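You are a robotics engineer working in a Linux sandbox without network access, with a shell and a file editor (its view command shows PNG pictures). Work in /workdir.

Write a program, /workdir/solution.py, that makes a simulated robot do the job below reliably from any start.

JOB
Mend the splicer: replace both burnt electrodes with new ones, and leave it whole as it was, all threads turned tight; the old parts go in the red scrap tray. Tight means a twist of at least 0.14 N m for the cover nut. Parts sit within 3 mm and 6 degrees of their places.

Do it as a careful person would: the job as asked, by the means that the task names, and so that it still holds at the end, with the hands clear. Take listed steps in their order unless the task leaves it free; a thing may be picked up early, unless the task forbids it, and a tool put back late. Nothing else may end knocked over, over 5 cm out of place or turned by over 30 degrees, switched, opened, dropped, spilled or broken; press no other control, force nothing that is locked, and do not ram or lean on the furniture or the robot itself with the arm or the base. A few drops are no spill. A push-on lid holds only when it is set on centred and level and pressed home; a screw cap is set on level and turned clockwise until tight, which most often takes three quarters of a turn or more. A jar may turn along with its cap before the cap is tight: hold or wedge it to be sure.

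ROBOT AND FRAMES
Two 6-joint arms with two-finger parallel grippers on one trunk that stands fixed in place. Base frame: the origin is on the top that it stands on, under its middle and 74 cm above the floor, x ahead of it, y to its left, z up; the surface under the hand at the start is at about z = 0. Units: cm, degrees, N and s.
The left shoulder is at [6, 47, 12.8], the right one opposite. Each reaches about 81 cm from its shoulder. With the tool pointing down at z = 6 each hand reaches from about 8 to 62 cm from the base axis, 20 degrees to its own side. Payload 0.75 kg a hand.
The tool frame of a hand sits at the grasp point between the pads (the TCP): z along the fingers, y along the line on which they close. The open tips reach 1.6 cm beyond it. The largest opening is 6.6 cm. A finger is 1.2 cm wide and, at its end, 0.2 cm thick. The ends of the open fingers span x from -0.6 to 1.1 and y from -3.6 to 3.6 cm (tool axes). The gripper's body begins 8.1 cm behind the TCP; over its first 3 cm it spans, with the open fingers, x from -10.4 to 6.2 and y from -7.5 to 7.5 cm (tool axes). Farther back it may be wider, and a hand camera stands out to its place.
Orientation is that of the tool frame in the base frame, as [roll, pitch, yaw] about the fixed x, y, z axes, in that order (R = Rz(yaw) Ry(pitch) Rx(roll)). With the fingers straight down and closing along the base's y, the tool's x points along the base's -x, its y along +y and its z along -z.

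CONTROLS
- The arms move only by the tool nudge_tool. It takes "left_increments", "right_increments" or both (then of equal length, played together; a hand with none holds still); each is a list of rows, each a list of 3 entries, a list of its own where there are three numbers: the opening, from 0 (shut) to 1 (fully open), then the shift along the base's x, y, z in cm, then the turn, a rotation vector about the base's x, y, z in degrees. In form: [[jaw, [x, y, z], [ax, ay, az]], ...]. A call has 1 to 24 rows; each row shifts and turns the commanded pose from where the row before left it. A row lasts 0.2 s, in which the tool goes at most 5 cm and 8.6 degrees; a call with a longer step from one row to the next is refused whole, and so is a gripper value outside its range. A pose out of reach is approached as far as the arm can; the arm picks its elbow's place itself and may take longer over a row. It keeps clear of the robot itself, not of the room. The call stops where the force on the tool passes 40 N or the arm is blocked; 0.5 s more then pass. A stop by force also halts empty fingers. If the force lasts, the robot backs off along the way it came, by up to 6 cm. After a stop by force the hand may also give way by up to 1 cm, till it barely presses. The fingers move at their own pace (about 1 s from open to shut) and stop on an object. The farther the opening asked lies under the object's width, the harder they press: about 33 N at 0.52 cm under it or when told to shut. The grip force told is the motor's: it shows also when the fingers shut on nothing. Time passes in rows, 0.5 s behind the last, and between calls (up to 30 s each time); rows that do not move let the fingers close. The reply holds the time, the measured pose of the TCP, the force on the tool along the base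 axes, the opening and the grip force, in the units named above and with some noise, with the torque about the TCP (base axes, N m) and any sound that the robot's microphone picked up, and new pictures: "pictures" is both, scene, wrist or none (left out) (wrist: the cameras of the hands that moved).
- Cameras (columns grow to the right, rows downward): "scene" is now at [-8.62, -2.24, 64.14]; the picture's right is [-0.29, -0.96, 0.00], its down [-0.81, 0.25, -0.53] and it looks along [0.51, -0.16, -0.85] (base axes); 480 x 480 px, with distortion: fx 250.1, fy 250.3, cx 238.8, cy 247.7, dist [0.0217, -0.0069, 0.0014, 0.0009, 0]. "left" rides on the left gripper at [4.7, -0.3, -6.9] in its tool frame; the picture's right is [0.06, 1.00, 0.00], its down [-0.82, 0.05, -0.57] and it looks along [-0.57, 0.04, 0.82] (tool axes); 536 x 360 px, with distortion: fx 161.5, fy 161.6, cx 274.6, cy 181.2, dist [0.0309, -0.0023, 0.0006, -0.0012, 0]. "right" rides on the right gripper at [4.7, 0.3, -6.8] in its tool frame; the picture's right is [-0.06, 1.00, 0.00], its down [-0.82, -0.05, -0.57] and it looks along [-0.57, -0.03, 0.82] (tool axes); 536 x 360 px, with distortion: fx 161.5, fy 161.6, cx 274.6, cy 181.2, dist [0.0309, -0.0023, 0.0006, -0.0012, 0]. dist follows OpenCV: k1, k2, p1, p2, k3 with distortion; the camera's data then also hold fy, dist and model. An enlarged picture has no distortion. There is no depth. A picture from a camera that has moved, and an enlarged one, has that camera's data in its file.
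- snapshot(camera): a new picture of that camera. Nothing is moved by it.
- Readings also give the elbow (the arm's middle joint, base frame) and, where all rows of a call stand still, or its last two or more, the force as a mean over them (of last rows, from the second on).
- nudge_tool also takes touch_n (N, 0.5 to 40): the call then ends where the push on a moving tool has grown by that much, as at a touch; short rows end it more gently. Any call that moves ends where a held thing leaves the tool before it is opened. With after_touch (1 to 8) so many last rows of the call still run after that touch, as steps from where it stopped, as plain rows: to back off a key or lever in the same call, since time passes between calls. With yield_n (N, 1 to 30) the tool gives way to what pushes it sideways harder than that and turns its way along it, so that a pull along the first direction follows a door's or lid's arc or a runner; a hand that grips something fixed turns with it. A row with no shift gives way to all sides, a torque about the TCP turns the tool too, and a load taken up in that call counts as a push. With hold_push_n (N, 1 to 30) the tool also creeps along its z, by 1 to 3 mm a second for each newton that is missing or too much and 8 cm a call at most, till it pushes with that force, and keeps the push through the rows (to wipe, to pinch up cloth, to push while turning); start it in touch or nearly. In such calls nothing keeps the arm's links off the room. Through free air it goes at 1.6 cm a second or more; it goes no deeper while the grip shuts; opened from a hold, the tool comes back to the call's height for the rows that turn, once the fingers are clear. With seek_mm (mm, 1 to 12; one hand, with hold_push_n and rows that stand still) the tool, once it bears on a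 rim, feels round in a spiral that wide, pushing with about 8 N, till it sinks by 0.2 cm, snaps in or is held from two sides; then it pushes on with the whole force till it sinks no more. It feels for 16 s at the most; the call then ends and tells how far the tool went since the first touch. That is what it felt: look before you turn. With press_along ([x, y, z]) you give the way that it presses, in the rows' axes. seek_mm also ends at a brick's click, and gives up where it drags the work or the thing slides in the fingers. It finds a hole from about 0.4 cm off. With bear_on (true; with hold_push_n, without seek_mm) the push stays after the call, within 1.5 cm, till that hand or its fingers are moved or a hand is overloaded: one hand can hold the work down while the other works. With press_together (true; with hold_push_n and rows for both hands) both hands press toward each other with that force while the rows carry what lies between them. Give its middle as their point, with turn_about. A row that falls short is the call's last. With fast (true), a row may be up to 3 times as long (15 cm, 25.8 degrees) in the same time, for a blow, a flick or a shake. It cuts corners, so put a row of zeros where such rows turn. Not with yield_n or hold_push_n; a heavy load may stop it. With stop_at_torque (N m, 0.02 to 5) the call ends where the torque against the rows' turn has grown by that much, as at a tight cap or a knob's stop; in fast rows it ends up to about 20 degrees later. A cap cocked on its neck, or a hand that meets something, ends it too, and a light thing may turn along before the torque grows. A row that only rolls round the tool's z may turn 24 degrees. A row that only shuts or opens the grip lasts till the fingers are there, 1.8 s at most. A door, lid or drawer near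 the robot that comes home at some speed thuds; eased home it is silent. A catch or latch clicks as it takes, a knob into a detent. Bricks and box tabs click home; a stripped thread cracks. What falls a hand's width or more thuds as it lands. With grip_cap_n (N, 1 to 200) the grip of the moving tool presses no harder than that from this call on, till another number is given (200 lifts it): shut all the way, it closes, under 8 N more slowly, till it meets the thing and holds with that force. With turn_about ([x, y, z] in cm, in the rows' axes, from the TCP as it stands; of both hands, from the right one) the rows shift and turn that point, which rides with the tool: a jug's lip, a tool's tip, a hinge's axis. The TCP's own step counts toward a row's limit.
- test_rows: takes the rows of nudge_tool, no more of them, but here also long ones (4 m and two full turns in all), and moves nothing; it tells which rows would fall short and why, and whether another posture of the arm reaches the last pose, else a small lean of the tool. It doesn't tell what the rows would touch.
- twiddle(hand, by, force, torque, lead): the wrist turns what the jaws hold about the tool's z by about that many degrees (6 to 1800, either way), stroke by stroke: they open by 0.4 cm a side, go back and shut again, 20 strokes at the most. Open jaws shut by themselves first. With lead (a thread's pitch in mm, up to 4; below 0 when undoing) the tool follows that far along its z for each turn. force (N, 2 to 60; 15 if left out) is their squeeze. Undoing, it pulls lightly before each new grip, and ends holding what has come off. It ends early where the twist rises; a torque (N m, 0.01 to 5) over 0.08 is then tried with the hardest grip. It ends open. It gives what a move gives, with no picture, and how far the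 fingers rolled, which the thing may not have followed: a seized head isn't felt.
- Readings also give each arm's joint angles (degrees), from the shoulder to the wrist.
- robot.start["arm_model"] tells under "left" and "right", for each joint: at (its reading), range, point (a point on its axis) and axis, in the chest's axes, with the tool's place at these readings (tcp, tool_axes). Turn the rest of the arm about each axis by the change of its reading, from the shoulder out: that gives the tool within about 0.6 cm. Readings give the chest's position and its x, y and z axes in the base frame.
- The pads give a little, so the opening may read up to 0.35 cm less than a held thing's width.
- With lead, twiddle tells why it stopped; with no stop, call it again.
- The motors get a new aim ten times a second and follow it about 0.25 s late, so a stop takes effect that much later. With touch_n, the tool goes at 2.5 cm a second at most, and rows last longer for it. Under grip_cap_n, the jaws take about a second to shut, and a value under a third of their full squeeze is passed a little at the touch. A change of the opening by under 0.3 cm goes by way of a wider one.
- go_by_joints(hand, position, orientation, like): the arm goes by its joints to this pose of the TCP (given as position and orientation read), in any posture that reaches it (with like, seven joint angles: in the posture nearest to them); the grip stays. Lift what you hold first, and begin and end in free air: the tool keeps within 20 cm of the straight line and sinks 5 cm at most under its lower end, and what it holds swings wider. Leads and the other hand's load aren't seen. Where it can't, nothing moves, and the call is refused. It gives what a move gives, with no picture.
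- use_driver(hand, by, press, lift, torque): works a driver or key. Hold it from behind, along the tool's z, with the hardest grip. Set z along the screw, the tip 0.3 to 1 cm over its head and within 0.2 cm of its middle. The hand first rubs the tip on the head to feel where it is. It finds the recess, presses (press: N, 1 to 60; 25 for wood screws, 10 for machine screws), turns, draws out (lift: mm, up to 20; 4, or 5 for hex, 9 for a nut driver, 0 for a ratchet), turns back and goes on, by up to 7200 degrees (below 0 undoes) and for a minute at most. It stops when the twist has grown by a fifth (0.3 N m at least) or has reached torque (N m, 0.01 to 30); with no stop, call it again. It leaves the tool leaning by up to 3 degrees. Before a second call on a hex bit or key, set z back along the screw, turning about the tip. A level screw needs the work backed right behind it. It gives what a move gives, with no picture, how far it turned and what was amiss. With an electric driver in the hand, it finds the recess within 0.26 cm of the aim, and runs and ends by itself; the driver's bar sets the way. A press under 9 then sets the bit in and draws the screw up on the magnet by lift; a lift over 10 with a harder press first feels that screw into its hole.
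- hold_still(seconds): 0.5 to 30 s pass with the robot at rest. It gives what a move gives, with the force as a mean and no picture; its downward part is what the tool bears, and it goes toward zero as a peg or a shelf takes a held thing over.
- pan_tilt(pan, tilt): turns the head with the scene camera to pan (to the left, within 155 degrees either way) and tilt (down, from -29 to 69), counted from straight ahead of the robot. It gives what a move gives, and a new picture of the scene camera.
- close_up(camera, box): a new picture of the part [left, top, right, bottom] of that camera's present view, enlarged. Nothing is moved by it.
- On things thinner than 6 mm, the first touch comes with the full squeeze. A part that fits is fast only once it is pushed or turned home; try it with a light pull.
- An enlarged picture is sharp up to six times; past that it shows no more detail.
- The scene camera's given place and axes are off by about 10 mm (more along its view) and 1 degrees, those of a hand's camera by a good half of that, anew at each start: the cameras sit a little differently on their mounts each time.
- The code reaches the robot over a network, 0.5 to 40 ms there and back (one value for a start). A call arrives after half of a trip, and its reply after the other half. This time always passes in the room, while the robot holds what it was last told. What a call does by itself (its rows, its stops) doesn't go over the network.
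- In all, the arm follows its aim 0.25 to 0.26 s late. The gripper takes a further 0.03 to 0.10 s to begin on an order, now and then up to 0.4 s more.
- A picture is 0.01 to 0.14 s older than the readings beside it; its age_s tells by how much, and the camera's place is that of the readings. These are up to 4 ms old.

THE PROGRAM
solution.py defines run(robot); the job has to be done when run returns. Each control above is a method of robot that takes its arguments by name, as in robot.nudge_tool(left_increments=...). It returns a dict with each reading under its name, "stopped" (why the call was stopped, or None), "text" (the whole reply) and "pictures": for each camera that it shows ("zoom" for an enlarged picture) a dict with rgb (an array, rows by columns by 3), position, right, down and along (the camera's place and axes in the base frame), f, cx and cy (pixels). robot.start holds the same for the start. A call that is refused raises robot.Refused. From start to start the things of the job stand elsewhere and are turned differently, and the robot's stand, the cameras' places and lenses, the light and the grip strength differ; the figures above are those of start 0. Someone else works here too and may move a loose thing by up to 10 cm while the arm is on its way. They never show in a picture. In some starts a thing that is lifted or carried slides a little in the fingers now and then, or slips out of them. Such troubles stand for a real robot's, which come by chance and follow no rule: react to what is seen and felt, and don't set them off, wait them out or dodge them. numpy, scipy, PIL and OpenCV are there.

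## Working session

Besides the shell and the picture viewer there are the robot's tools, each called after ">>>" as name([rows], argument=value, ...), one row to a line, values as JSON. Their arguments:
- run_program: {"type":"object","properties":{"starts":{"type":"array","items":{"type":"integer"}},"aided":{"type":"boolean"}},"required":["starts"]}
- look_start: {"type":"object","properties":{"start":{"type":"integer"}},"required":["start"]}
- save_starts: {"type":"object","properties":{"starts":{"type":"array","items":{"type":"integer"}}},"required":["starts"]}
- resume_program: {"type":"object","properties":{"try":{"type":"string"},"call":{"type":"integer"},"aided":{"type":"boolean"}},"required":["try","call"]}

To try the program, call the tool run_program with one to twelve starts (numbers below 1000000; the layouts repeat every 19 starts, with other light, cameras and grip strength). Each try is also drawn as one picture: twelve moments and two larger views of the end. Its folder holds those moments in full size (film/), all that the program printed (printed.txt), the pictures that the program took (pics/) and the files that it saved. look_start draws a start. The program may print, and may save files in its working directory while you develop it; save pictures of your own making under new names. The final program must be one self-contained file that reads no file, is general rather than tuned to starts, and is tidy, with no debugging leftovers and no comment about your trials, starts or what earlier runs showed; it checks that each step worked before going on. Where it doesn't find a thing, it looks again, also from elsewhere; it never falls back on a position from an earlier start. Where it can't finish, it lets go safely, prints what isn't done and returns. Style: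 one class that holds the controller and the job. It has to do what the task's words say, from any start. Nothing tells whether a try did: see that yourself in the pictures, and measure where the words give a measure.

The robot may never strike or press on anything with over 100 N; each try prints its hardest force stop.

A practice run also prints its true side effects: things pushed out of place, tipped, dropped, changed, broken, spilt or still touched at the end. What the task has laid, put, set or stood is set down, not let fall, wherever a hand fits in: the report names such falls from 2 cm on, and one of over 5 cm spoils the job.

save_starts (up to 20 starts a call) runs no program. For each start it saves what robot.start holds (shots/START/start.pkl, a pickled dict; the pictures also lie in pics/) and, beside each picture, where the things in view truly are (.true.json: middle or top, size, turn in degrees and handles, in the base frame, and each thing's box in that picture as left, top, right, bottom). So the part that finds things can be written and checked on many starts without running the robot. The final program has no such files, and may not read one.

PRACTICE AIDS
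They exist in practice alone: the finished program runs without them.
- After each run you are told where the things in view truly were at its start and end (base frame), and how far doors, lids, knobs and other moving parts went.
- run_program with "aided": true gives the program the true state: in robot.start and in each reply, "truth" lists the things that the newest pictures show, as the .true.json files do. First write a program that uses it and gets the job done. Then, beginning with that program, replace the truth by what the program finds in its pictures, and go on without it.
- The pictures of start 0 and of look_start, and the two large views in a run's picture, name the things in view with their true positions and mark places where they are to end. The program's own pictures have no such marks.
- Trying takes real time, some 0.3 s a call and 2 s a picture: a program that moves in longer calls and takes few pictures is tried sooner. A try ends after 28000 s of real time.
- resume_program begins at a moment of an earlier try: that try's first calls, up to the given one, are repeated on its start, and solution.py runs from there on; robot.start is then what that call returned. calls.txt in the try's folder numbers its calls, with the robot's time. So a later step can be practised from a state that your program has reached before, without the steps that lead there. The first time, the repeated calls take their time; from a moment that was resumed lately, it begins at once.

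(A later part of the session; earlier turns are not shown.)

```bash
cd /workdir; sed -n 275,555p src/d_job.py
```

```text
    def match(self, view, item, prior, spread, loose=None):
        """Fits a thing along with all that sits on it, but for the part that may be loose."""
        riders = [other for other in self.known() if other.on is item and other is not loose] \
            if item.T is not None else [other for other in self.things if other.on is item]
        model = item.model + [s for other in riders for s in placed(other.model, other.T)]
        others = [(other.model, where(other)) for other in self.known()
                  if other is not item and other not in riders and other not in (self.tray, self.leaflet)
                  and apart(where(other), prior) < other.radius + item.radius + 4]
        backdrop = RED if item.on is self.tray else MAT
        spread = spread if item.turns else (*spread[:2], 0.3, 0.3)
        return fit(view, model, prior, others + view.fingers, spread, item.cue.patch, backdrop)

    def track(self, view, item, spread, loose=None):
        """Updates a thing's pose from a picture; False if the picture does not confirm it."""
        result = self.match(view, item, where(item), spread, loose)
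        if result.quality > CONFIRMED:
            item.T = inv(where(item.on)) @ result.T
        return result.quality > CONFIRMED

    def support(self, item, place):
        """What a thing would rest on at a place, and how high."""
        for carrier in (self.holder, self.tray):
            if carrier.T is not None and item.radius < 3 and \
                    distance(np.array([*place[:2], carrier.T[2, 3] + 0.3]), placed(carrier.bulk, carrier.T)) < 0:
                return carrier, carrier.T[2, 3] + carrier.floor
        return None, -item.foot

    def candidates(self, view, item, cue, centre, half):
        """The places in a picture at which a thing's patch may be, the likeliest first."""
        places = blobs(view, cue, np.array([*centre[:2], cue.patch[2] - item.foot]), half)
        cells = np.round(places[:, :2] - self.table.places[0, 0, :2]).astype(int).clip(0, len(self.table.top) - 1)
        keep = self.table.top[cells[:, 0], cells[:, 1]]
        directions = rays(view, pixels(view, places))
        keep &= np.isinf(cast([(self.leaflet.model, inv(view.T) @ self.leaflet.T)], directions)[0])
        for other in self.known():
            if other is not item and other.cue.size == cue.size and other.on not in (item, self.splicer):
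                keep &= np.linalg.norm(places[:, :2] - where(other)[:2, 3], axis=1) > 1.2
        places = places[keep]
        away = 0 if item.T is None else np.linalg.norm(places[:, :2] - where(item)[:2, 3], axis=1)
        return places[np.argsort(np.arange(len(places)) + np.minimum(away, 12))]

    def find(self, arm, item, centre, half, spread=(0.4, 0.3, 0.8, 12.0)):
        """Searches round the centre for a thing, with a hand's camera or the head's; False if it is not seen."""
        wide = self.look(arm, centre, 1.0)
        cue = self.hood.cue if self.hood.on is item else item.cue
        turns = sorted(np.arange(-item.turns / 2, item.turns / 2, 30), key=abs) or [0]
        yaws = np.add(turns, 0 if item.T is None else heading(where(item)))
        best = NS(quality=CONFIRMED, doubt=0.0, T=None)
        for place in self.candidates(wide, item, cue, centre, half)[:10]:
            carrier, height = self.support(item, place)
            width = wide.f * item.radius / np.linalg.norm(place - wide.T[:3, 3])
            view = self.look(arm, place, np.clip(wide.size[1] / (3.5 * width), 1.0, 2.0 if arm else 6.0))
            for yaw in yaws:
                prior = at(*place[:2], height, yaw) @ at(*-cue.patch[:2])
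                result = self.match(view, item, prior, (spread[0] + cue.size / 12, *spread[1:]))
                if merit(result) > merit(best):
                    best, best.carrier = result, carrier
                if best.quality > 0.92:
                    break
            if best.quality > 0.8:
                break
        if best.T is not None:
            item.on, item.T = best.carrier, inv(where(best.carrier)) @ best.T
        return best.T is not None

    def vantage(self, arm, point):
        """A pose in free air from which a hand's camera sees the point; None if there is none."""
        back, yaw = (grid.ravel() for grid in np.meshgrid([4, 9, 14, 20, 27], np.arange(0, 360, 20)))
        T = tips(point[0] - back * np.cos(np.radians(yaw)), point[1] - back * np.sin(np.radians(yaw)),
                 point[2] + 3 + back / 4, yaw)
        cost = self.cost(arm, T, FULL_OPENING, NO_LOAD, self.obstacles()) + back / 2
        return backed(T[cost.argmin()], HOVER) if cost.min() < np.inf else None

    def search(self, item):
        """Looks for a thing with the head's camera, and then with the hands' from one place after another."""
        middle = self.table.places[self.table.top].mean(0)
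        self.make_way()
        if self.find(None, item, middle, 75):
            return
        points = self.table.places[10::20, 10::20][self.table.top[10::20, 10::20]]
        last = middle if item.T is None else where(item)[:3, 3] * [1, 1, 0]
        for point in [last, *sorted(points, key=lambda point: np.linalg.norm(point - last))[:10]]:
            for arm in sorted(self.arms, key=lambda arm: polar(arm, point)[0]):
                goal = None if self.load_of(arm) else self.vantage(arm, point + [0, 0, 12])
                if goal is not None:
                    self.open(arm, FULL_OPENING)
                    self.travel(arm, goal)
                    if self.find(arm, item, point, 18):
                        return
                    break
        raise Setback(f'the {item.name} is nowhere to be seen')

    def survey(self, things):
        """Charts the table with the head's camera and finds these things on it."""
        self.make_way()
        self.head = make_view(self.robot.pan_tilt(pan=0, tilt=69)['pictures']['scene'])
        self.head.T[:3, 3] -= self.head_error
        view = self.look(None, np.zeros(3), 1.0)
        mat, places = chart(view, mat_mask(view), np.array([10.0, 0.0, 0.0]), 70, 1.0)
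        top = hull_of(mat > 0.5)
        self.table = NS(places=places, top=top, room=cv2.distanceTransform(np.uint8(mat > 0.3), cv2.DIST_L2, 5))
        self.leaflet.T = silhouette_fit(view, self.leaflet.model, paper_mask(view, places[top]),
                                        places[::8, ::8][top[::8, ::8]])
        for item in things:
            if item is self.holder:
                self.find(None, item, places[top].mean(0), 75)
            else:
                self.search(item)

    def observe(self, arm, item, spread):
        """Updates the pose of a thing before the hand, and of what it sits on. If it is not where it was, the hand's
        camera searches round that place."""
        view = self.look(arm)
        root = self.splicer if item.on is self.splicer else item
        if spread is ROUGH:
            for other in (self.tray, self.holder):
                if other is not item and other.T is not None and apart(other.T, where(item)) < 10:
                    self.track(view, other, ROUGH)
        seen = self.track(view, root, spread, None if spread is ROUGH or item is self.hood else item)
        if not seen and not (spread is ROUGH and self.find(arm, root, where(root)[:3, 3], 13)):
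            raise Setback(f'the {root.name} is not where it was')
        if root is self.splicer:
            self.level(arm, view)
        if root is not item and not self.track(view, item, (0.25, 0.2, 1.5, 3.0)):
            raise Setback(f'the {item.name} is not seen in the splicer')

    def level(self, arm, view):
        """Corrects the hand's lean by the splicer's tilt as this view showed it, since the splicer stands level."""
        change = np.cross(self.splicer.T[:3, 2], [0, 0, 1])
        correction = pose(arm.T[:3, 3], turn(change)) @ pose(-arm.T[:3, 3])
        arm.lean = arm.lean + about(2, -polar(arm, arm.T[:3, 3])[1]) @ change
        arm.T, view.T, self.splicer.T = correction @ arm.T, correction @ view.T, correction @ self.splicer.T
        view.fingers = [(fingers(arm.width), arm.T)]

    def calibrate_eye(self, arm):
        """Finds where a hand's camera truly sits, by the fingers in its picture."""
        for width in (4.4, 3.0, 5.4):
            self.open(arm, width)
            view = self.look(arm, apply(arm.T, TIPS), 2.6)
            view.T = arm.eye
            rough = max((fit(view, fingers(width), pose(depth * view.T[:3, 2]), [], (0.45, 0.45, 0.4, 0.4), TIPS, GREY)
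                         for depth in (-1.5, 0, 1.5)), key=merit)
            result = fit(view, fingers(width), pose(apply(rough.T, TIPS) - TIPS), [], (0.2, 0.2, 0.4, 0.4), TIPS, GREY)
            if result.quality > 0.75:
                arm.eye = inv(result.T) @ arm.eye
                return
        raise Setback(f'the {arm.name} camera does not show its fingers')

    def calibrate_lean(self, arm):
        """Finds how a hand truly leans, by a look at the splicer; how far off the hand was, or None."""
        top = apply(self.splicer.T, self.hood.cue.patch)
        goal = self.vantage(arm, top - [0, 0, 1.5])
        if goal is None:
            return None
        self.open(arm, FULL_OPENING)
        self.travel(arm, goal)
        if not self.find(arm, self.splicer, top, 14, LOST):
            raise Setback(f'the {arm.name} camera does not show the splicer')
        for spread in ((0.5, 0.5, 3.0, 2.0), (0.3, 0.3, 1.5, 1.0)):
            view = self.look(arm, apply(self.splicer.T, (0, 0, 2)), 1.5)
            self.track(view, self.splicer, spread)
            self.level(arm, view)
        return apart(arm.T, self.splicer.T)

    # ------------------------------------------------------------ picking and putting

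    def pick(self, way, item):
        """Takes a part up; False if it has moved so far that another way may be better."""
        arm, usual = way.arm, any(way.grasp is grasp for grasp in item.grasps)
        self.open(arm, item.opening if usual else 3.0)
        before = where(item)
        self.travel(arm, backed(before @ way.grasp, HOVER))
        self.observe(arm, item, ROUGH)
        change = gap(before, where(item))
        if np.linalg.norm(change[:2]) > 2.5 or (item.turns and abs(np.degrees(change[5])) > 12):
            return False
        self.line(arm, backed(where(item) @ way.grasp, NEAR))
        self.observe(arm, item, FINE)
        goal = levelled(where(item)) @ way.grasp
        self.settle(arm, backed(goal, NEAR - 0.3), within=0.12)
        if self.lower(arm, goal, 0.5) > 0.3:
            raise Setback(f'the fingers met something on their way to the {item.name}')
        if item in self.nuts and item.on is self.splicer:
            self.unscrew(arm, item)
            item.T = pose(apply(inv(arm.T), where(item)[:3, 3]), inv(way.grasp)[:3, :3])
        else:
            self.settle(arm, goal, within=0.1)
            self.relax(arm)
            self.shut(arm, item, 0.2 if usual else 0.5)
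            item.T = inv(arm.T) @ levelled(where(item))
        seated, item.on = item.on is self.splicer, arm
        if seated:
            self.line(arm, backed(arm.T, item.entry + 0.3), 0.3)
        self.line(arm, backed(arm.T, HOVER - (item.entry + 0.3 if seated else 0)), 0.8)
        if arm.width < 0.8:
            raise Setback(f'the {item.name} slid out of the fingers')
        return True

    def check_hold(self, arm, view, item):
        """Updates how a part lies in the fingers."""
        if not (self.track(view, item, (0.2, 0.2, 2.0, 2.0)) or self.track(view, item, (0.6, 0.6, 10.0, 8.0))):
            raise Setback(f'the {item.name} is not seen in the fingers')

    def put(self, way, item):
        """Sets a part down and lets go of it; False if it is not yet as it should be."""
        arm, carrier = way.arm, way.carrier

        def above(height):
            return at(z=height) @ where(carrier) @ way.place @ inv(item.T)

        if carrier is self.splicer:
            done = self.seat(way, item, above)
            if item.on is arm:
                return False
        else:
            self.travel(arm, backed(above(0), HOVER))
            if carrier:
                before = carrier.T
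                self.observe(arm, carrier, ROUGH)
                if apart(before, carrier.T) > 2.5:
                    return False
                carrier.T = levelled(carrier.T)
                self.line(arm, above(3.0))
            self.line(arm, above(1.0))
            done = 0.1 < self.lower(arm, above(-1.2)) < 2.0
            if not done:
                raise Setback(f'the {item.name} did not come to rest at the right height')
            item.on, item.T = carrier, inv(where(carrier)) @ levelled(where(item))
        self.open(arm, max(item.opening, arm.width + 1.0))
        self.line(arm, backed(arm.T, NEAR), 0.5)
        if carrier is self.splicer:
            self.observe(arm, item, FINE)
            off = gap(item.seat, item.T)
            done &= np.hypot(*off[:2]) < 0.26 and abs(off[2]) < 0.2 and (
                not item.turns or np.degrees(np.linalg.norm(off[3:])) < 4.5)
        self.line(arm, backed(arm.T, HOVER - NEAR))
        if carrier is not self.splicer:
            self.observe(arm, item, ROUGH)
        return done and item.on is carrier

    def seat(self, way, item, above):
        """Fits a part into its seat. If it will not go in, it is put on the mat for a new grip."""
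        arm = way.arm
        self.travel(arm, above(4.5))
        before = self.splicer.T
        if item in self.nuts:
            self.roll(arm, self.sweep(arm, item)[0])
            way.place = at(*item.seat[:3, 3], heading(inv(self.splicer.T) @ where(item)))
        if item is not self.hood:
            self.observe(arm, self.splicer, ROUGH)
            if apart(before, self.splicer.T) > 2.5:
                return False
        self.line(arm, above(item.entry + 0.6))
        view = self.look(arm)
        self.check_hold(arm, view, item)
        if item is not self.hood and not self.track(view, self.splicer, FINE):
            raise Setback('the splicer is not where it was')
        self.settle(arm, above(item.entry + 0.25), item.T[:3, 3], 0.06)
        rest = THREAD_LENGTH if item in self.nuts else 0.0
        short = self.lower(arm, above(rest - 0.45), 0.32) - 0.45
        for x, y in ((1, 0), (-1, 0), (0, 1), (0, -1), (2, 0), (-2, 0), (0, 2), (0, -2)):
            if short < 0.17:
                break
            aside = pose(self.splicer.T[:3, :3] @ [0.12 * x, 0.12 * y, 0])
            self.line(arm, aside @ above(rest + short - 0.25), 0.1, 0)
            if where(item)[2, 3] < (self.splicer.T @ way.place)[2, 3] + rest + short - 0.1:
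                self.lower(arm, above(rest - 0.45), 0.32)
            short = (inv(self.splicer.T @ way.place) @ where(item))[2, 3] - rest
        self.relax(arm)
        if short >= 0.17:
            self.line(arm, backed(arm.T, 4.5 - short), 0.5)
            self.move(item, None)
            raise Setback(f'the {item.name} does not go into its seat')
        item.on, item.T = self.splicer, inv(self.splicer.T) @ where(item)
        return self.tighten(arm, item) if item in self.nuts else True

    def sight_deck(self, way):
        """Measures the splicer from where the hand will set the hood on it, since the hood will hide it then."""
        self.open(way.arm, FULL_OPENING)
        for spread, height in ((ROUGH, HOVER), (FINE, 0.0)):
            self.travel(way.arm, backed(self.splicer.T @ way.place @ way.grasp, height + NEAR))
```

```bash
cd /workdir; cat show.py; cat lib.py; cat t30.py; cat lg.sh; ls runs | tail -30; df -h /workdir | tail -1
```

```text
import sys
from lib import *
def offline_job():
    class R: start=pickle.load(open('/workdir/shots/0/start.pkl','rb')); Refused=Exception
    job=SplicerRepair.__new__(SplicerRepair); job.synchronise=lambda arm: None; job.__init__(R); return job
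def restore(job,v):
    names={t.name:t for t in job.things}
    for t in job.things:
        if t.name in v.state:
            on,T,W=v.state[t.name]
            if on in ('left','right'):
                arm=[a for a in job.arms if a.name==on][0]; arm.T=W@inv(T); t.on=arm
            else: t.on=on and names[on]
            t.T=T
        elif t.on is None: t.T=None
    return names
def fits(run):
    out=[]
    with open(f'{run}/v/fits.pkl','rb') as f:
        try:
            while 1: out.append(pickle.load(f))
        except EOFError: pass
    return out
def fresh(stem='m'):
    k=len(glob.glob('/workdir/pics/*'))
    return f'/workdir/pics/{stem}{k}.png'
if __name__=='__main__':
    job=offline_job(); ims=[]; cols=2; w=None
    for spec in sys.argv[1:]:
        if spec.startswith('c='): cols=int(spec[2:]); continue
        if spec.startswith('w='): w=int(spec[2:]); continue
        if spec.startswith('0') and '_' in spec: run='/workdir/runs/'+spec; F=fits(run); continue
        raw=spec.endswith('r'); n=int(spec.rstrip('r'))
        v=load(f'{run}/v/{n:03d}.pkl'); names=restore(job,v); im=v.rgb.astype(np.uint8)
        mine=[f for f in F if f[0]==n]; best={}
        for f in mine:
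            if f[1] not in best or f[6]>=best[f[1]][6]: best[f[1]]=f
        for _,name,prior,spread,loose,T,q in ([] if raw else best.values()):
            r=job.match(v,names[name],prior,spread,loose and names[loose]); im=draw(v,r,1,im)
            print(n,name,spread,'was %.2f now %.2f'%(q,r.quality),six(r.T),len(r.good) if hasattr(r,'good') else 0)
            if r.quality>.5 and names[name].T is not None: names[name].T=inv(where(names[name].on))@r.T
        cv2.putText(im,str(n),(5,20),0,.6,(255,255,0),2); ims.append(im)
    out=fresh(); sheet(ims,min(cols,len(ims)),out,w); print(out)
import glob,pickle,time,json
for _f in sorted(glob.glob('/workdir/src/[a-d]_*.py')): exec(compile(open(_f).read(),_f,'exec'))
np.set_printoptions(precision=2,suppress=True,linewidth=200)
def six(T): return np.r_[T[:3,3],Rot.from_matrix(T[:3,:3]).as_rotvec(degrees=True)]
def load(f):
    v=pickle.load(open(f,'rb'))
    if hasattr(v,'jpg'): v.rgb=cv2.imdecode(v.jpg,1)[...,::-1]
    v.rgb=np.ascontiguousarray(v.rgb).astype(np.float32)
    if not hasattr(v,'fingers'): v.fingers=[]
    return v
def draw(v,res,k=1,im=None):
    if im is None: im=cv2.resize(v.rgb.astype(np.uint8),None,fx=k,fy=k,interpolation=cv2.INTER_CUBIC)
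    if getattr(res,'edges',None) is not None:
        uv=pixels(v,apply(res.T,res.edges.P))
        for p,g in zip(uv,res.good): cv2.circle(im,tuple(int(a*8) for a in (p+.5)*k-.5),7,(0,255,255) if g else (255,0,0),-1,16,3)
    return im
def wire(v,model,T,k=1,im=None,col=(255,0,255)):
    if im is None: im=cv2.resize(v.rgb.astype(np.uint8),None,fx=k,fy=k,interpolation=cv2.INTER_CUBIC)
    for s in model:
        uv=np.clip((pixels(v,apply(T,s.points))+.5)*k-.5,-5000,5000)
        for i,j,_,_ in s.edges: cv2.line(im,tuple(int(a*8) for a in uv[i]),tuple(int(a*8) for a in uv[j]),col,1,16,3)
    return im
def sheet(ims,cols,out,w=None):
    if w: ims=[cv2.resize(i,(w,int(w*i.shape[0]/i.shape[1])),interpolation=cv2.INTER_AREA) for i in ims]
    H=max(i.shape[0] for i in ims);W=max(i.shape[1] for i in ims)
    ims=[np.pad(i,((0,H-i.shape[0]),(0,W-i.shape[1]),(0,0))) for i in ims]
    while len(ims)%cols: ims.append(ims[0]*0)
    cv2.imwrite(out,np.vstack([np.hstack(ims[i:i+cols]) for i in range(0,len(ims),cols)])[...,::-1])
def truth(layout):
    T={}
    for f in glob.glob(f'/workdir/shots/{layout}/pics/*.true.json')+glob.glob(f'/workdir/runs/02[56]_start{layout+19}/*.pkl'):
        if f.endswith('pkl'): j=pickle.load(open(f,'rb')).truth or []
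        else: j=json.load(open(f)); j=j if isinstance(j,list) else j.get('things',j)
        for t in j:
            if 'centre' in t: T[(t['name'],tuple(t['centre']))]=t
    out={}
    for (n,_),t in T.items(): out.setdefault(n,[]).append(t)
    return out
from show import *
job=offline_job(); v=load('/workdir/runs/029_start21/v/022.pkl'); restore(job,v); e=job.new[1]
H=job.holder.T; print(six(H))
res=[]; t=time.time()
pl=blobs(v,e.cue,apply(H,(0,0,1.8)),6); print(apply(inv(H),pl[:10])[:,:2])
for p in pl[:10]:
    r=max((job.match(v,e,at(*p[:2],H[2,3]+.6,yaw),(.5,.3,.8,12)) for yaw in range(0,360,30)),key=merit); res.append(r); print(six(inv(H)@r.T),r.quality,r.doubt)
print(time.time()-t)
c=pixels(v,H[:3,3]).astype(int)*3
ims=[draw(v,r,3)[c[1]-240:c[1]+240,c[0]-240:c[0]+240] for r in sorted(res,key=merit)[::-1][:5]]+[draw(v,None,3)[c[1]-240:c[1]+240,c[0]-240:c[0]+240]]
out=fresh(); sheet(ims,3,out,400); print(out)
#!/bin/bash
# lg.sh RUN [FROM [TO]] : compact log
awk -v a=${2:-0} -v b=${3:-99999} '$1+0>=a && $1+0<=b' /workdir/runs/$1/log.txt | grep -v -e "- track" -e "- level" -e " END" | sed -E 's/^ *([0-9]+) +([0-9]+) +[0-9]+ +/\1 /; s/ +/ /g; s/\[ /\[/g; s/ \]/\]/g; s/ = None//; s/way\([^)]*\) //; s/\([0-9., ]+\) q/q/; s/electrode/el/g' | cut -c1-${W:-150}
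025_start25
025_start26
025_start27
025_start28
025_start29
025_start30
026_start31
026_start32
026_start33
026_start34
026_start35
026_start36
026_start37
027_start12
028_start2
029_start19
029_start21
029_start23
029_start31
030_start19
030_start25
031_start19
032_start19
033_start19
033_start25
033_start38
034_start25
035_start25
036_start19
037_start19
/dev/vda        252G  2.7G   79G   4% /
```

```bash
cd /workdir; head -c 2500 runs/037_start19/printed.txt; echo; cat solution.py | tail -50; ls runs/037_start19 runs/036_start19; W=170 ./lg.sh 036_start19 886
```

```text
    f()
    ~^^
  File "solution.py", line 1395, in g
    try: r = f(self, *a, **k)
             ~^^^^^^^^^^^^^^^
  File "solution.py", line 1290, in move
    if (item.on is way.arm or self.pick(way, item)) and self.put(way, item) and way.carrier is carrier:
                                                        ~~~~~~~~^^^^^^^^^^^
  File "solution.py", line 1395, in g
    try: r = f(self, *a, **k)
             ~^^^^^^^^^^^^^^^
  File "solution.py", line 1123, in put
    done = self.seat(way, item, above)
  File "solution.py", line 1473, in _seat
    raise SystemError('end')
SystemError: end


def _look2(self, arm, *a, **k):
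    _S.truth = None; v = _look(self, arm, *a, **k); _S.views += 1; v.n = _S.views
    d = dict(vars(v)); d['jpg'] = cv2.imencode('.jpg', d.pop('rgb').astype(np.uint8)[..., ::-1], [1, 95])[1]
    d['truth'] = _S.truth; d['state'] = {t.name: (t.on and t.on.name, t.T, where(t)) for t in self.known()}
    d['arm'] = arm and (arm.name, arm.T, arm.width)
    _os.makedirs('v', exist_ok=True); _pk.dump(NS(**d), open('v/%03d.pkl' % v.n, 'wb')); return v
def _match2(self, view, item, prior, spread, loose=None):
    r = _match(self, view, item, prior, spread, loose)
    log('  match', _short(view), item.name, spread, _short(r), 'shift', gap(prior, r.T)[:3])
    with open('v/fits.pkl', 'ab') as f: _pk.dump((view.n, item.name, prior, spread, loose and loose.name, r.T, r.quality), f)
    return r
SplicerRepair.look, SplicerRepair.match = _look2, _match2
def run(robot):
    r = _Robot(robot)
    if RESUME:
        job = SplicerRepair.__new__(SplicerRepair); state, first = _pk.load(open(RESUME, 'rb'))
        _S.reply = state['reply']; _S.calls = int(RESUME[:-4].split('_')[-1])
        fresh = SplicerRepair.__new__(SplicerRepair); fresh.synchronise = lambda arm: None
        fresh.__init__(NS(start=_pk.load(open('/workdir/shots/0/start.pkl', 'rb'))))
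        for old, new in zip(state['things'], fresh.things): vars(old).update({k: v for k, v in vars(new).items() if k not in ('T', 'on', 'seat')})
        vars(job).update({k: v for k, v in vars(fresh).items() if k != 'synchronise'})
        vars(job).update(state); job.robot = r; job.absorb(robot.start if 'left_position' in robot.start else state['reply'])
    else: job = SplicerRepair(r); first = 0
    steps = job.steps()[:LAST]
    def step(k, name, f):
        def g():
            log('=====', k, name)
            if k: _pk.dump(({**{a: b for a, b in vars(job).items() if a not in ('robot', 'steps')}, 'reply': {a: b for a, b in _S.reply.items() if a != 'pictures'}}, k), open('state%02d_%d.pkl' % (k, _S.calls), 'wb'))
            f()
        return name, g
    job.steps = lambda: [step(k, *s) for k, s in enumerate(steps)][first:]
    try: job.run()
    except Exception: log(_tb.format_exc()); print(_tb.format_exc()[-600:])
    log('END', {t.name: (t.on and t.on.name, _six(where(t)).round(1).tolist()) for t in job.known()})
LAST = None
RESUME = '/workdir/runs/036_start19/state17_886.pkl'
_seat0=SplicerRepair.seat
def _seat(self,way,item,above):
    r=_seat0(self,way,item,above); arm=way.arm; T0=arm.T.copy()
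    def tell(tag): log(tag,gap(T0,arm.T)[:3],_S.reply[arm.name+'_ft_force'],_S.reply[arm.name+'_torque'],_S.reply.get('heard'),arm.width)
    for d in np.arange(.3,3.4,.3):
        self.send(arm,[(lambda q:q+dead_band(arm,q)[0])(solve(arm,at(z=-d)@T0))]); tell('push %.1f'%d)
        if _S.reply.get('heard'): log(_S.reply['text'][-400:]); break
    self.relax(arm); tell('relax')
    v=self.look(arm); log([t for t in _S.truth if t['name']=='wind hood'])
    for d in np.arange(.3,3.4,.3):
        self.send(arm,[(lambda q:q+dead_band(arm,q)[0])(solve(arm,at(z=d)@T0))]); tell('pull %.1f'%d)
        if _S.reply.get('heard'): break
    raise SystemError('end')
SplicerRepair.seat=_seat
runs/036_start19:
calls.txt
film
film.png
log.txt
pics
printed.txt
sends.pkl
solution.py
state06_328.pkl
state07_358.pkl
state08_384.pkl
state09_416.pkl
state10_450.pkl
state11_489.pkl
state12_551.pkl
state13_600.pkl
state14_642.pkl
state15_742.pkl
state16_848.pkl
state17_886.pkl
v

runs/037_start19:
calls.txt
film
film.png
log.txt
pics
printed.txt
sends.pkl
solution.py
state17_886.pkl
v
886 < put = True 
886 ===== 17 put back the wind hood
886 > move wind hood splicer
887 - plan wind hood splicer = 
887 > sight_deck way(left cost 1.7 grasp [4.75 0. 0. 0.] to splicer [0. 0. 0.])
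889 - travel left [19.15 2.4 21.57 0. 0. -88.95] 
890 match v65 splicer q 0.92 d 0.0 [19.18 2.38 10.19 -0.06 0.02 -88.79] shift [0.03 -0.02 -0.03]
891 - travel left [19.19 2.39 16.54 -0. 0. -88.79] 
892 match v66 splicer q 0.91 d 0.1 [19.18 2.36 10.17 0.01 -0.22 -88.94] shift [-0.01 -0.02 -0.02]
892 > pick wind hood
894 - travel left [18.08 22.83 9.64 -0.91 -0.19 -89.96] 
895 match v67 wind hood q 0.96 d 0.0 [18.09 22.8 -0.09 -0.86 -0.08 -90.2] shift [0.09 0.09 0.01]
897 match v68 wind hood q 0.94 d 0.7 [18.09 22.82 -0.04 -0.72 -0.65 -90.25] shift [-0. 0.02 0.05]
898 - settle left [18.09 22.82 6.01 -0. -0. -90.25] calls 1 err [0.03 -0.06 0.05]
902 - lower left [18.09 22.82 4.71 -0. -0. -90.25] 0.50 = 0.02 calls 4 err [-0.03 -0.05 -0.02]
902 - settle left [18.09 22.82 4.71 -0. -0. -90.25] calls 0 err [-0.03 -0.05 -0.02]
904 - shut left wind hood 0.20 w 1.31 tw 0.04 q5 24.8 lag -0.09 z 6.33
905 < pick = True 
905 > put wind hood
905 > seat wind hood 
906 - travel left [19.18 2.45 19.44 0.06 0.27 -89.41] 
908 match v69 wind hood q 0.58 d 0.4 [19.15 2.56 11.11 0.23 -0.02 -89.18] shift [0.04 0.08 -0.03]
909 follow1 z 17.42
910 follow1 z 17.45
911 follow1 z 17.30
912 follow1 z 17.36
913 follow1 z 17.56
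914 follow1 z 17.35
915 follow1 z 17.35
915 - settle left [19.15 2.34 15.82 0.13 0.62 -89.2] [0.3 0.03 6.4] 0.06 calls 7 err [-0.03 -0.05 0.07]
920 - lower left [19.15 2.34 14.52 0.13 0.62 -89.2] 0.32 = 0.38 calls 5 err [-0.02 -0.08 -0.38]
921 < seat = True 
924 match v70 splicer q 0.83 d 5.8 [19.3 2.51 10.35 1.35 -0.85 -89.63] shift [0.14 0.12 0.18]
924 match v70 wind hood q 0.79 d 0.2 [19.09 2.53 10.31 -0.57 0.15 -89.12] shift [-0.04 -0.02 0.02]
925 < put = True 
```

```bash
cd /workdir; grep -n -e push -e pull -e SOUND -e relax -e "wind hood'" runs/037_start19/log.txt | cut -c1-330 | head -40; tail -8 runs/037_start19/calls.txt | cut -c1-300
```

```text
37: 919 1291 1105     SOUND heard snap
40: 922 1293 1110    push 0.3 [0. 0. 0.] [2.1, -6.0, 7.3] [0.31, 0.24, -0.04] None 1.31
41: 923 1294 1111    push 0.6 [0. 0. 0.] [1.7, -4.4, 9.9] [0.53, 0.27, -0.03] None 1.31
42: 924 1295 1112    push 0.9 [0.   0.01 0.  ] [2.4, -6.3, 12.2] [0.58, 0.27, -0.02] None 1.31
43: 925 1295 1114    push 1.2 [-0.01  0.02  0.  ] [1.2, -4.9, 14.5] [0.52, 0.25, -0.02] None 1.31
44: 926 1296 1115    push 1.5 [-0.01  0.02  0.  ] [0.6, -1.5, 15.7] [0.52, 0.3, 0.0] None 1.31
45: 927 1297 1117    push 1.8 [-0.01  0.03 -0.01] [-0.6, 0.9, 18.9] [0.54, 0.33, -0.07] None 1.31
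46: 928 1298 1118    push 2.1 [-0.02  0.03 -0.01] [-0.4, 2.3, 22.3] [0.54, 0.34, -0.03] None 1.31
47: 929 1298 1119    push 2.4 [-0.02  0.03 -0.01] [0.3, 1.7, 25.2] [0.51, 0.34, -0.03] None 1.31
48: 930 1299 1121    push 2.7 [-0.02  0.03 -0.01] [-1.0, 7.6, 28.8] [0.45, 0.35, -0.04] None 1.31
49: 931 1300 1122    push 3.0 [-0.02  0.03 -0.02] [-0.8, 4.6, 32.5] [0.46, 0.35, -0.02] None 1.31
50: 932 1300 1123    push 3.3 [-0.03  0.03 -0.02] [-1.8, 5.3, 35.6] [0.51, 0.42, -0.03] None 1.31
51: 933 1301 1125    relax [-0.01  0.04 -0.03] [-2.0, 6.8, -6.3] [-0.43, 0.01, 0.0] None 1.31
52: 934 1301 1125    [{'name': 'wind hood', 'centre': [18.7, 2.3, 12.9], 'size': [10.4, 9.6, 5.7], 'yaw': -90.0, 'tilt': 0, 'foot_top_z': [10.0, 15.7]}]
53: 935 1302 1127    SOUND heard pop
54: 935 1302 1127    pull 0.3 [-0.04  0.08  0.63] [-2.8, 12.0, -4.3] [-0.18, -0.01, 0.02] pop 1.31
80: 935 1302 1127  END {'leaflet': (None, [41.5, -12.5, 0.0, -0.0, -0.0, -91.5]), 'splicer': (None, [19.2, 2.4, 10.2, 0.0, -0.0, -89.0]), 'scrap tray': (None, [19.9, -26.5, -0.3, 0.2, 0.2, -90.3]), 'electrode holder': (None, [6.1, -23.2, -0.0, 0.2, 0.0, -90.3]), 'first new electrode': ('splicer', [21.9, 2.5, 10.2, 0.7, 0.8, -89.
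928 1297.6 s nudge_tool
929 1298.3 s nudge_tool
930 1299.0 s nudge_tool
931 1299.7 s nudge_tool
932 1300.4 s nudge_tool
933 1301.2 s nudge_tool
934 1301.2 s close_up
935 1301.9 s nudge_tool
```

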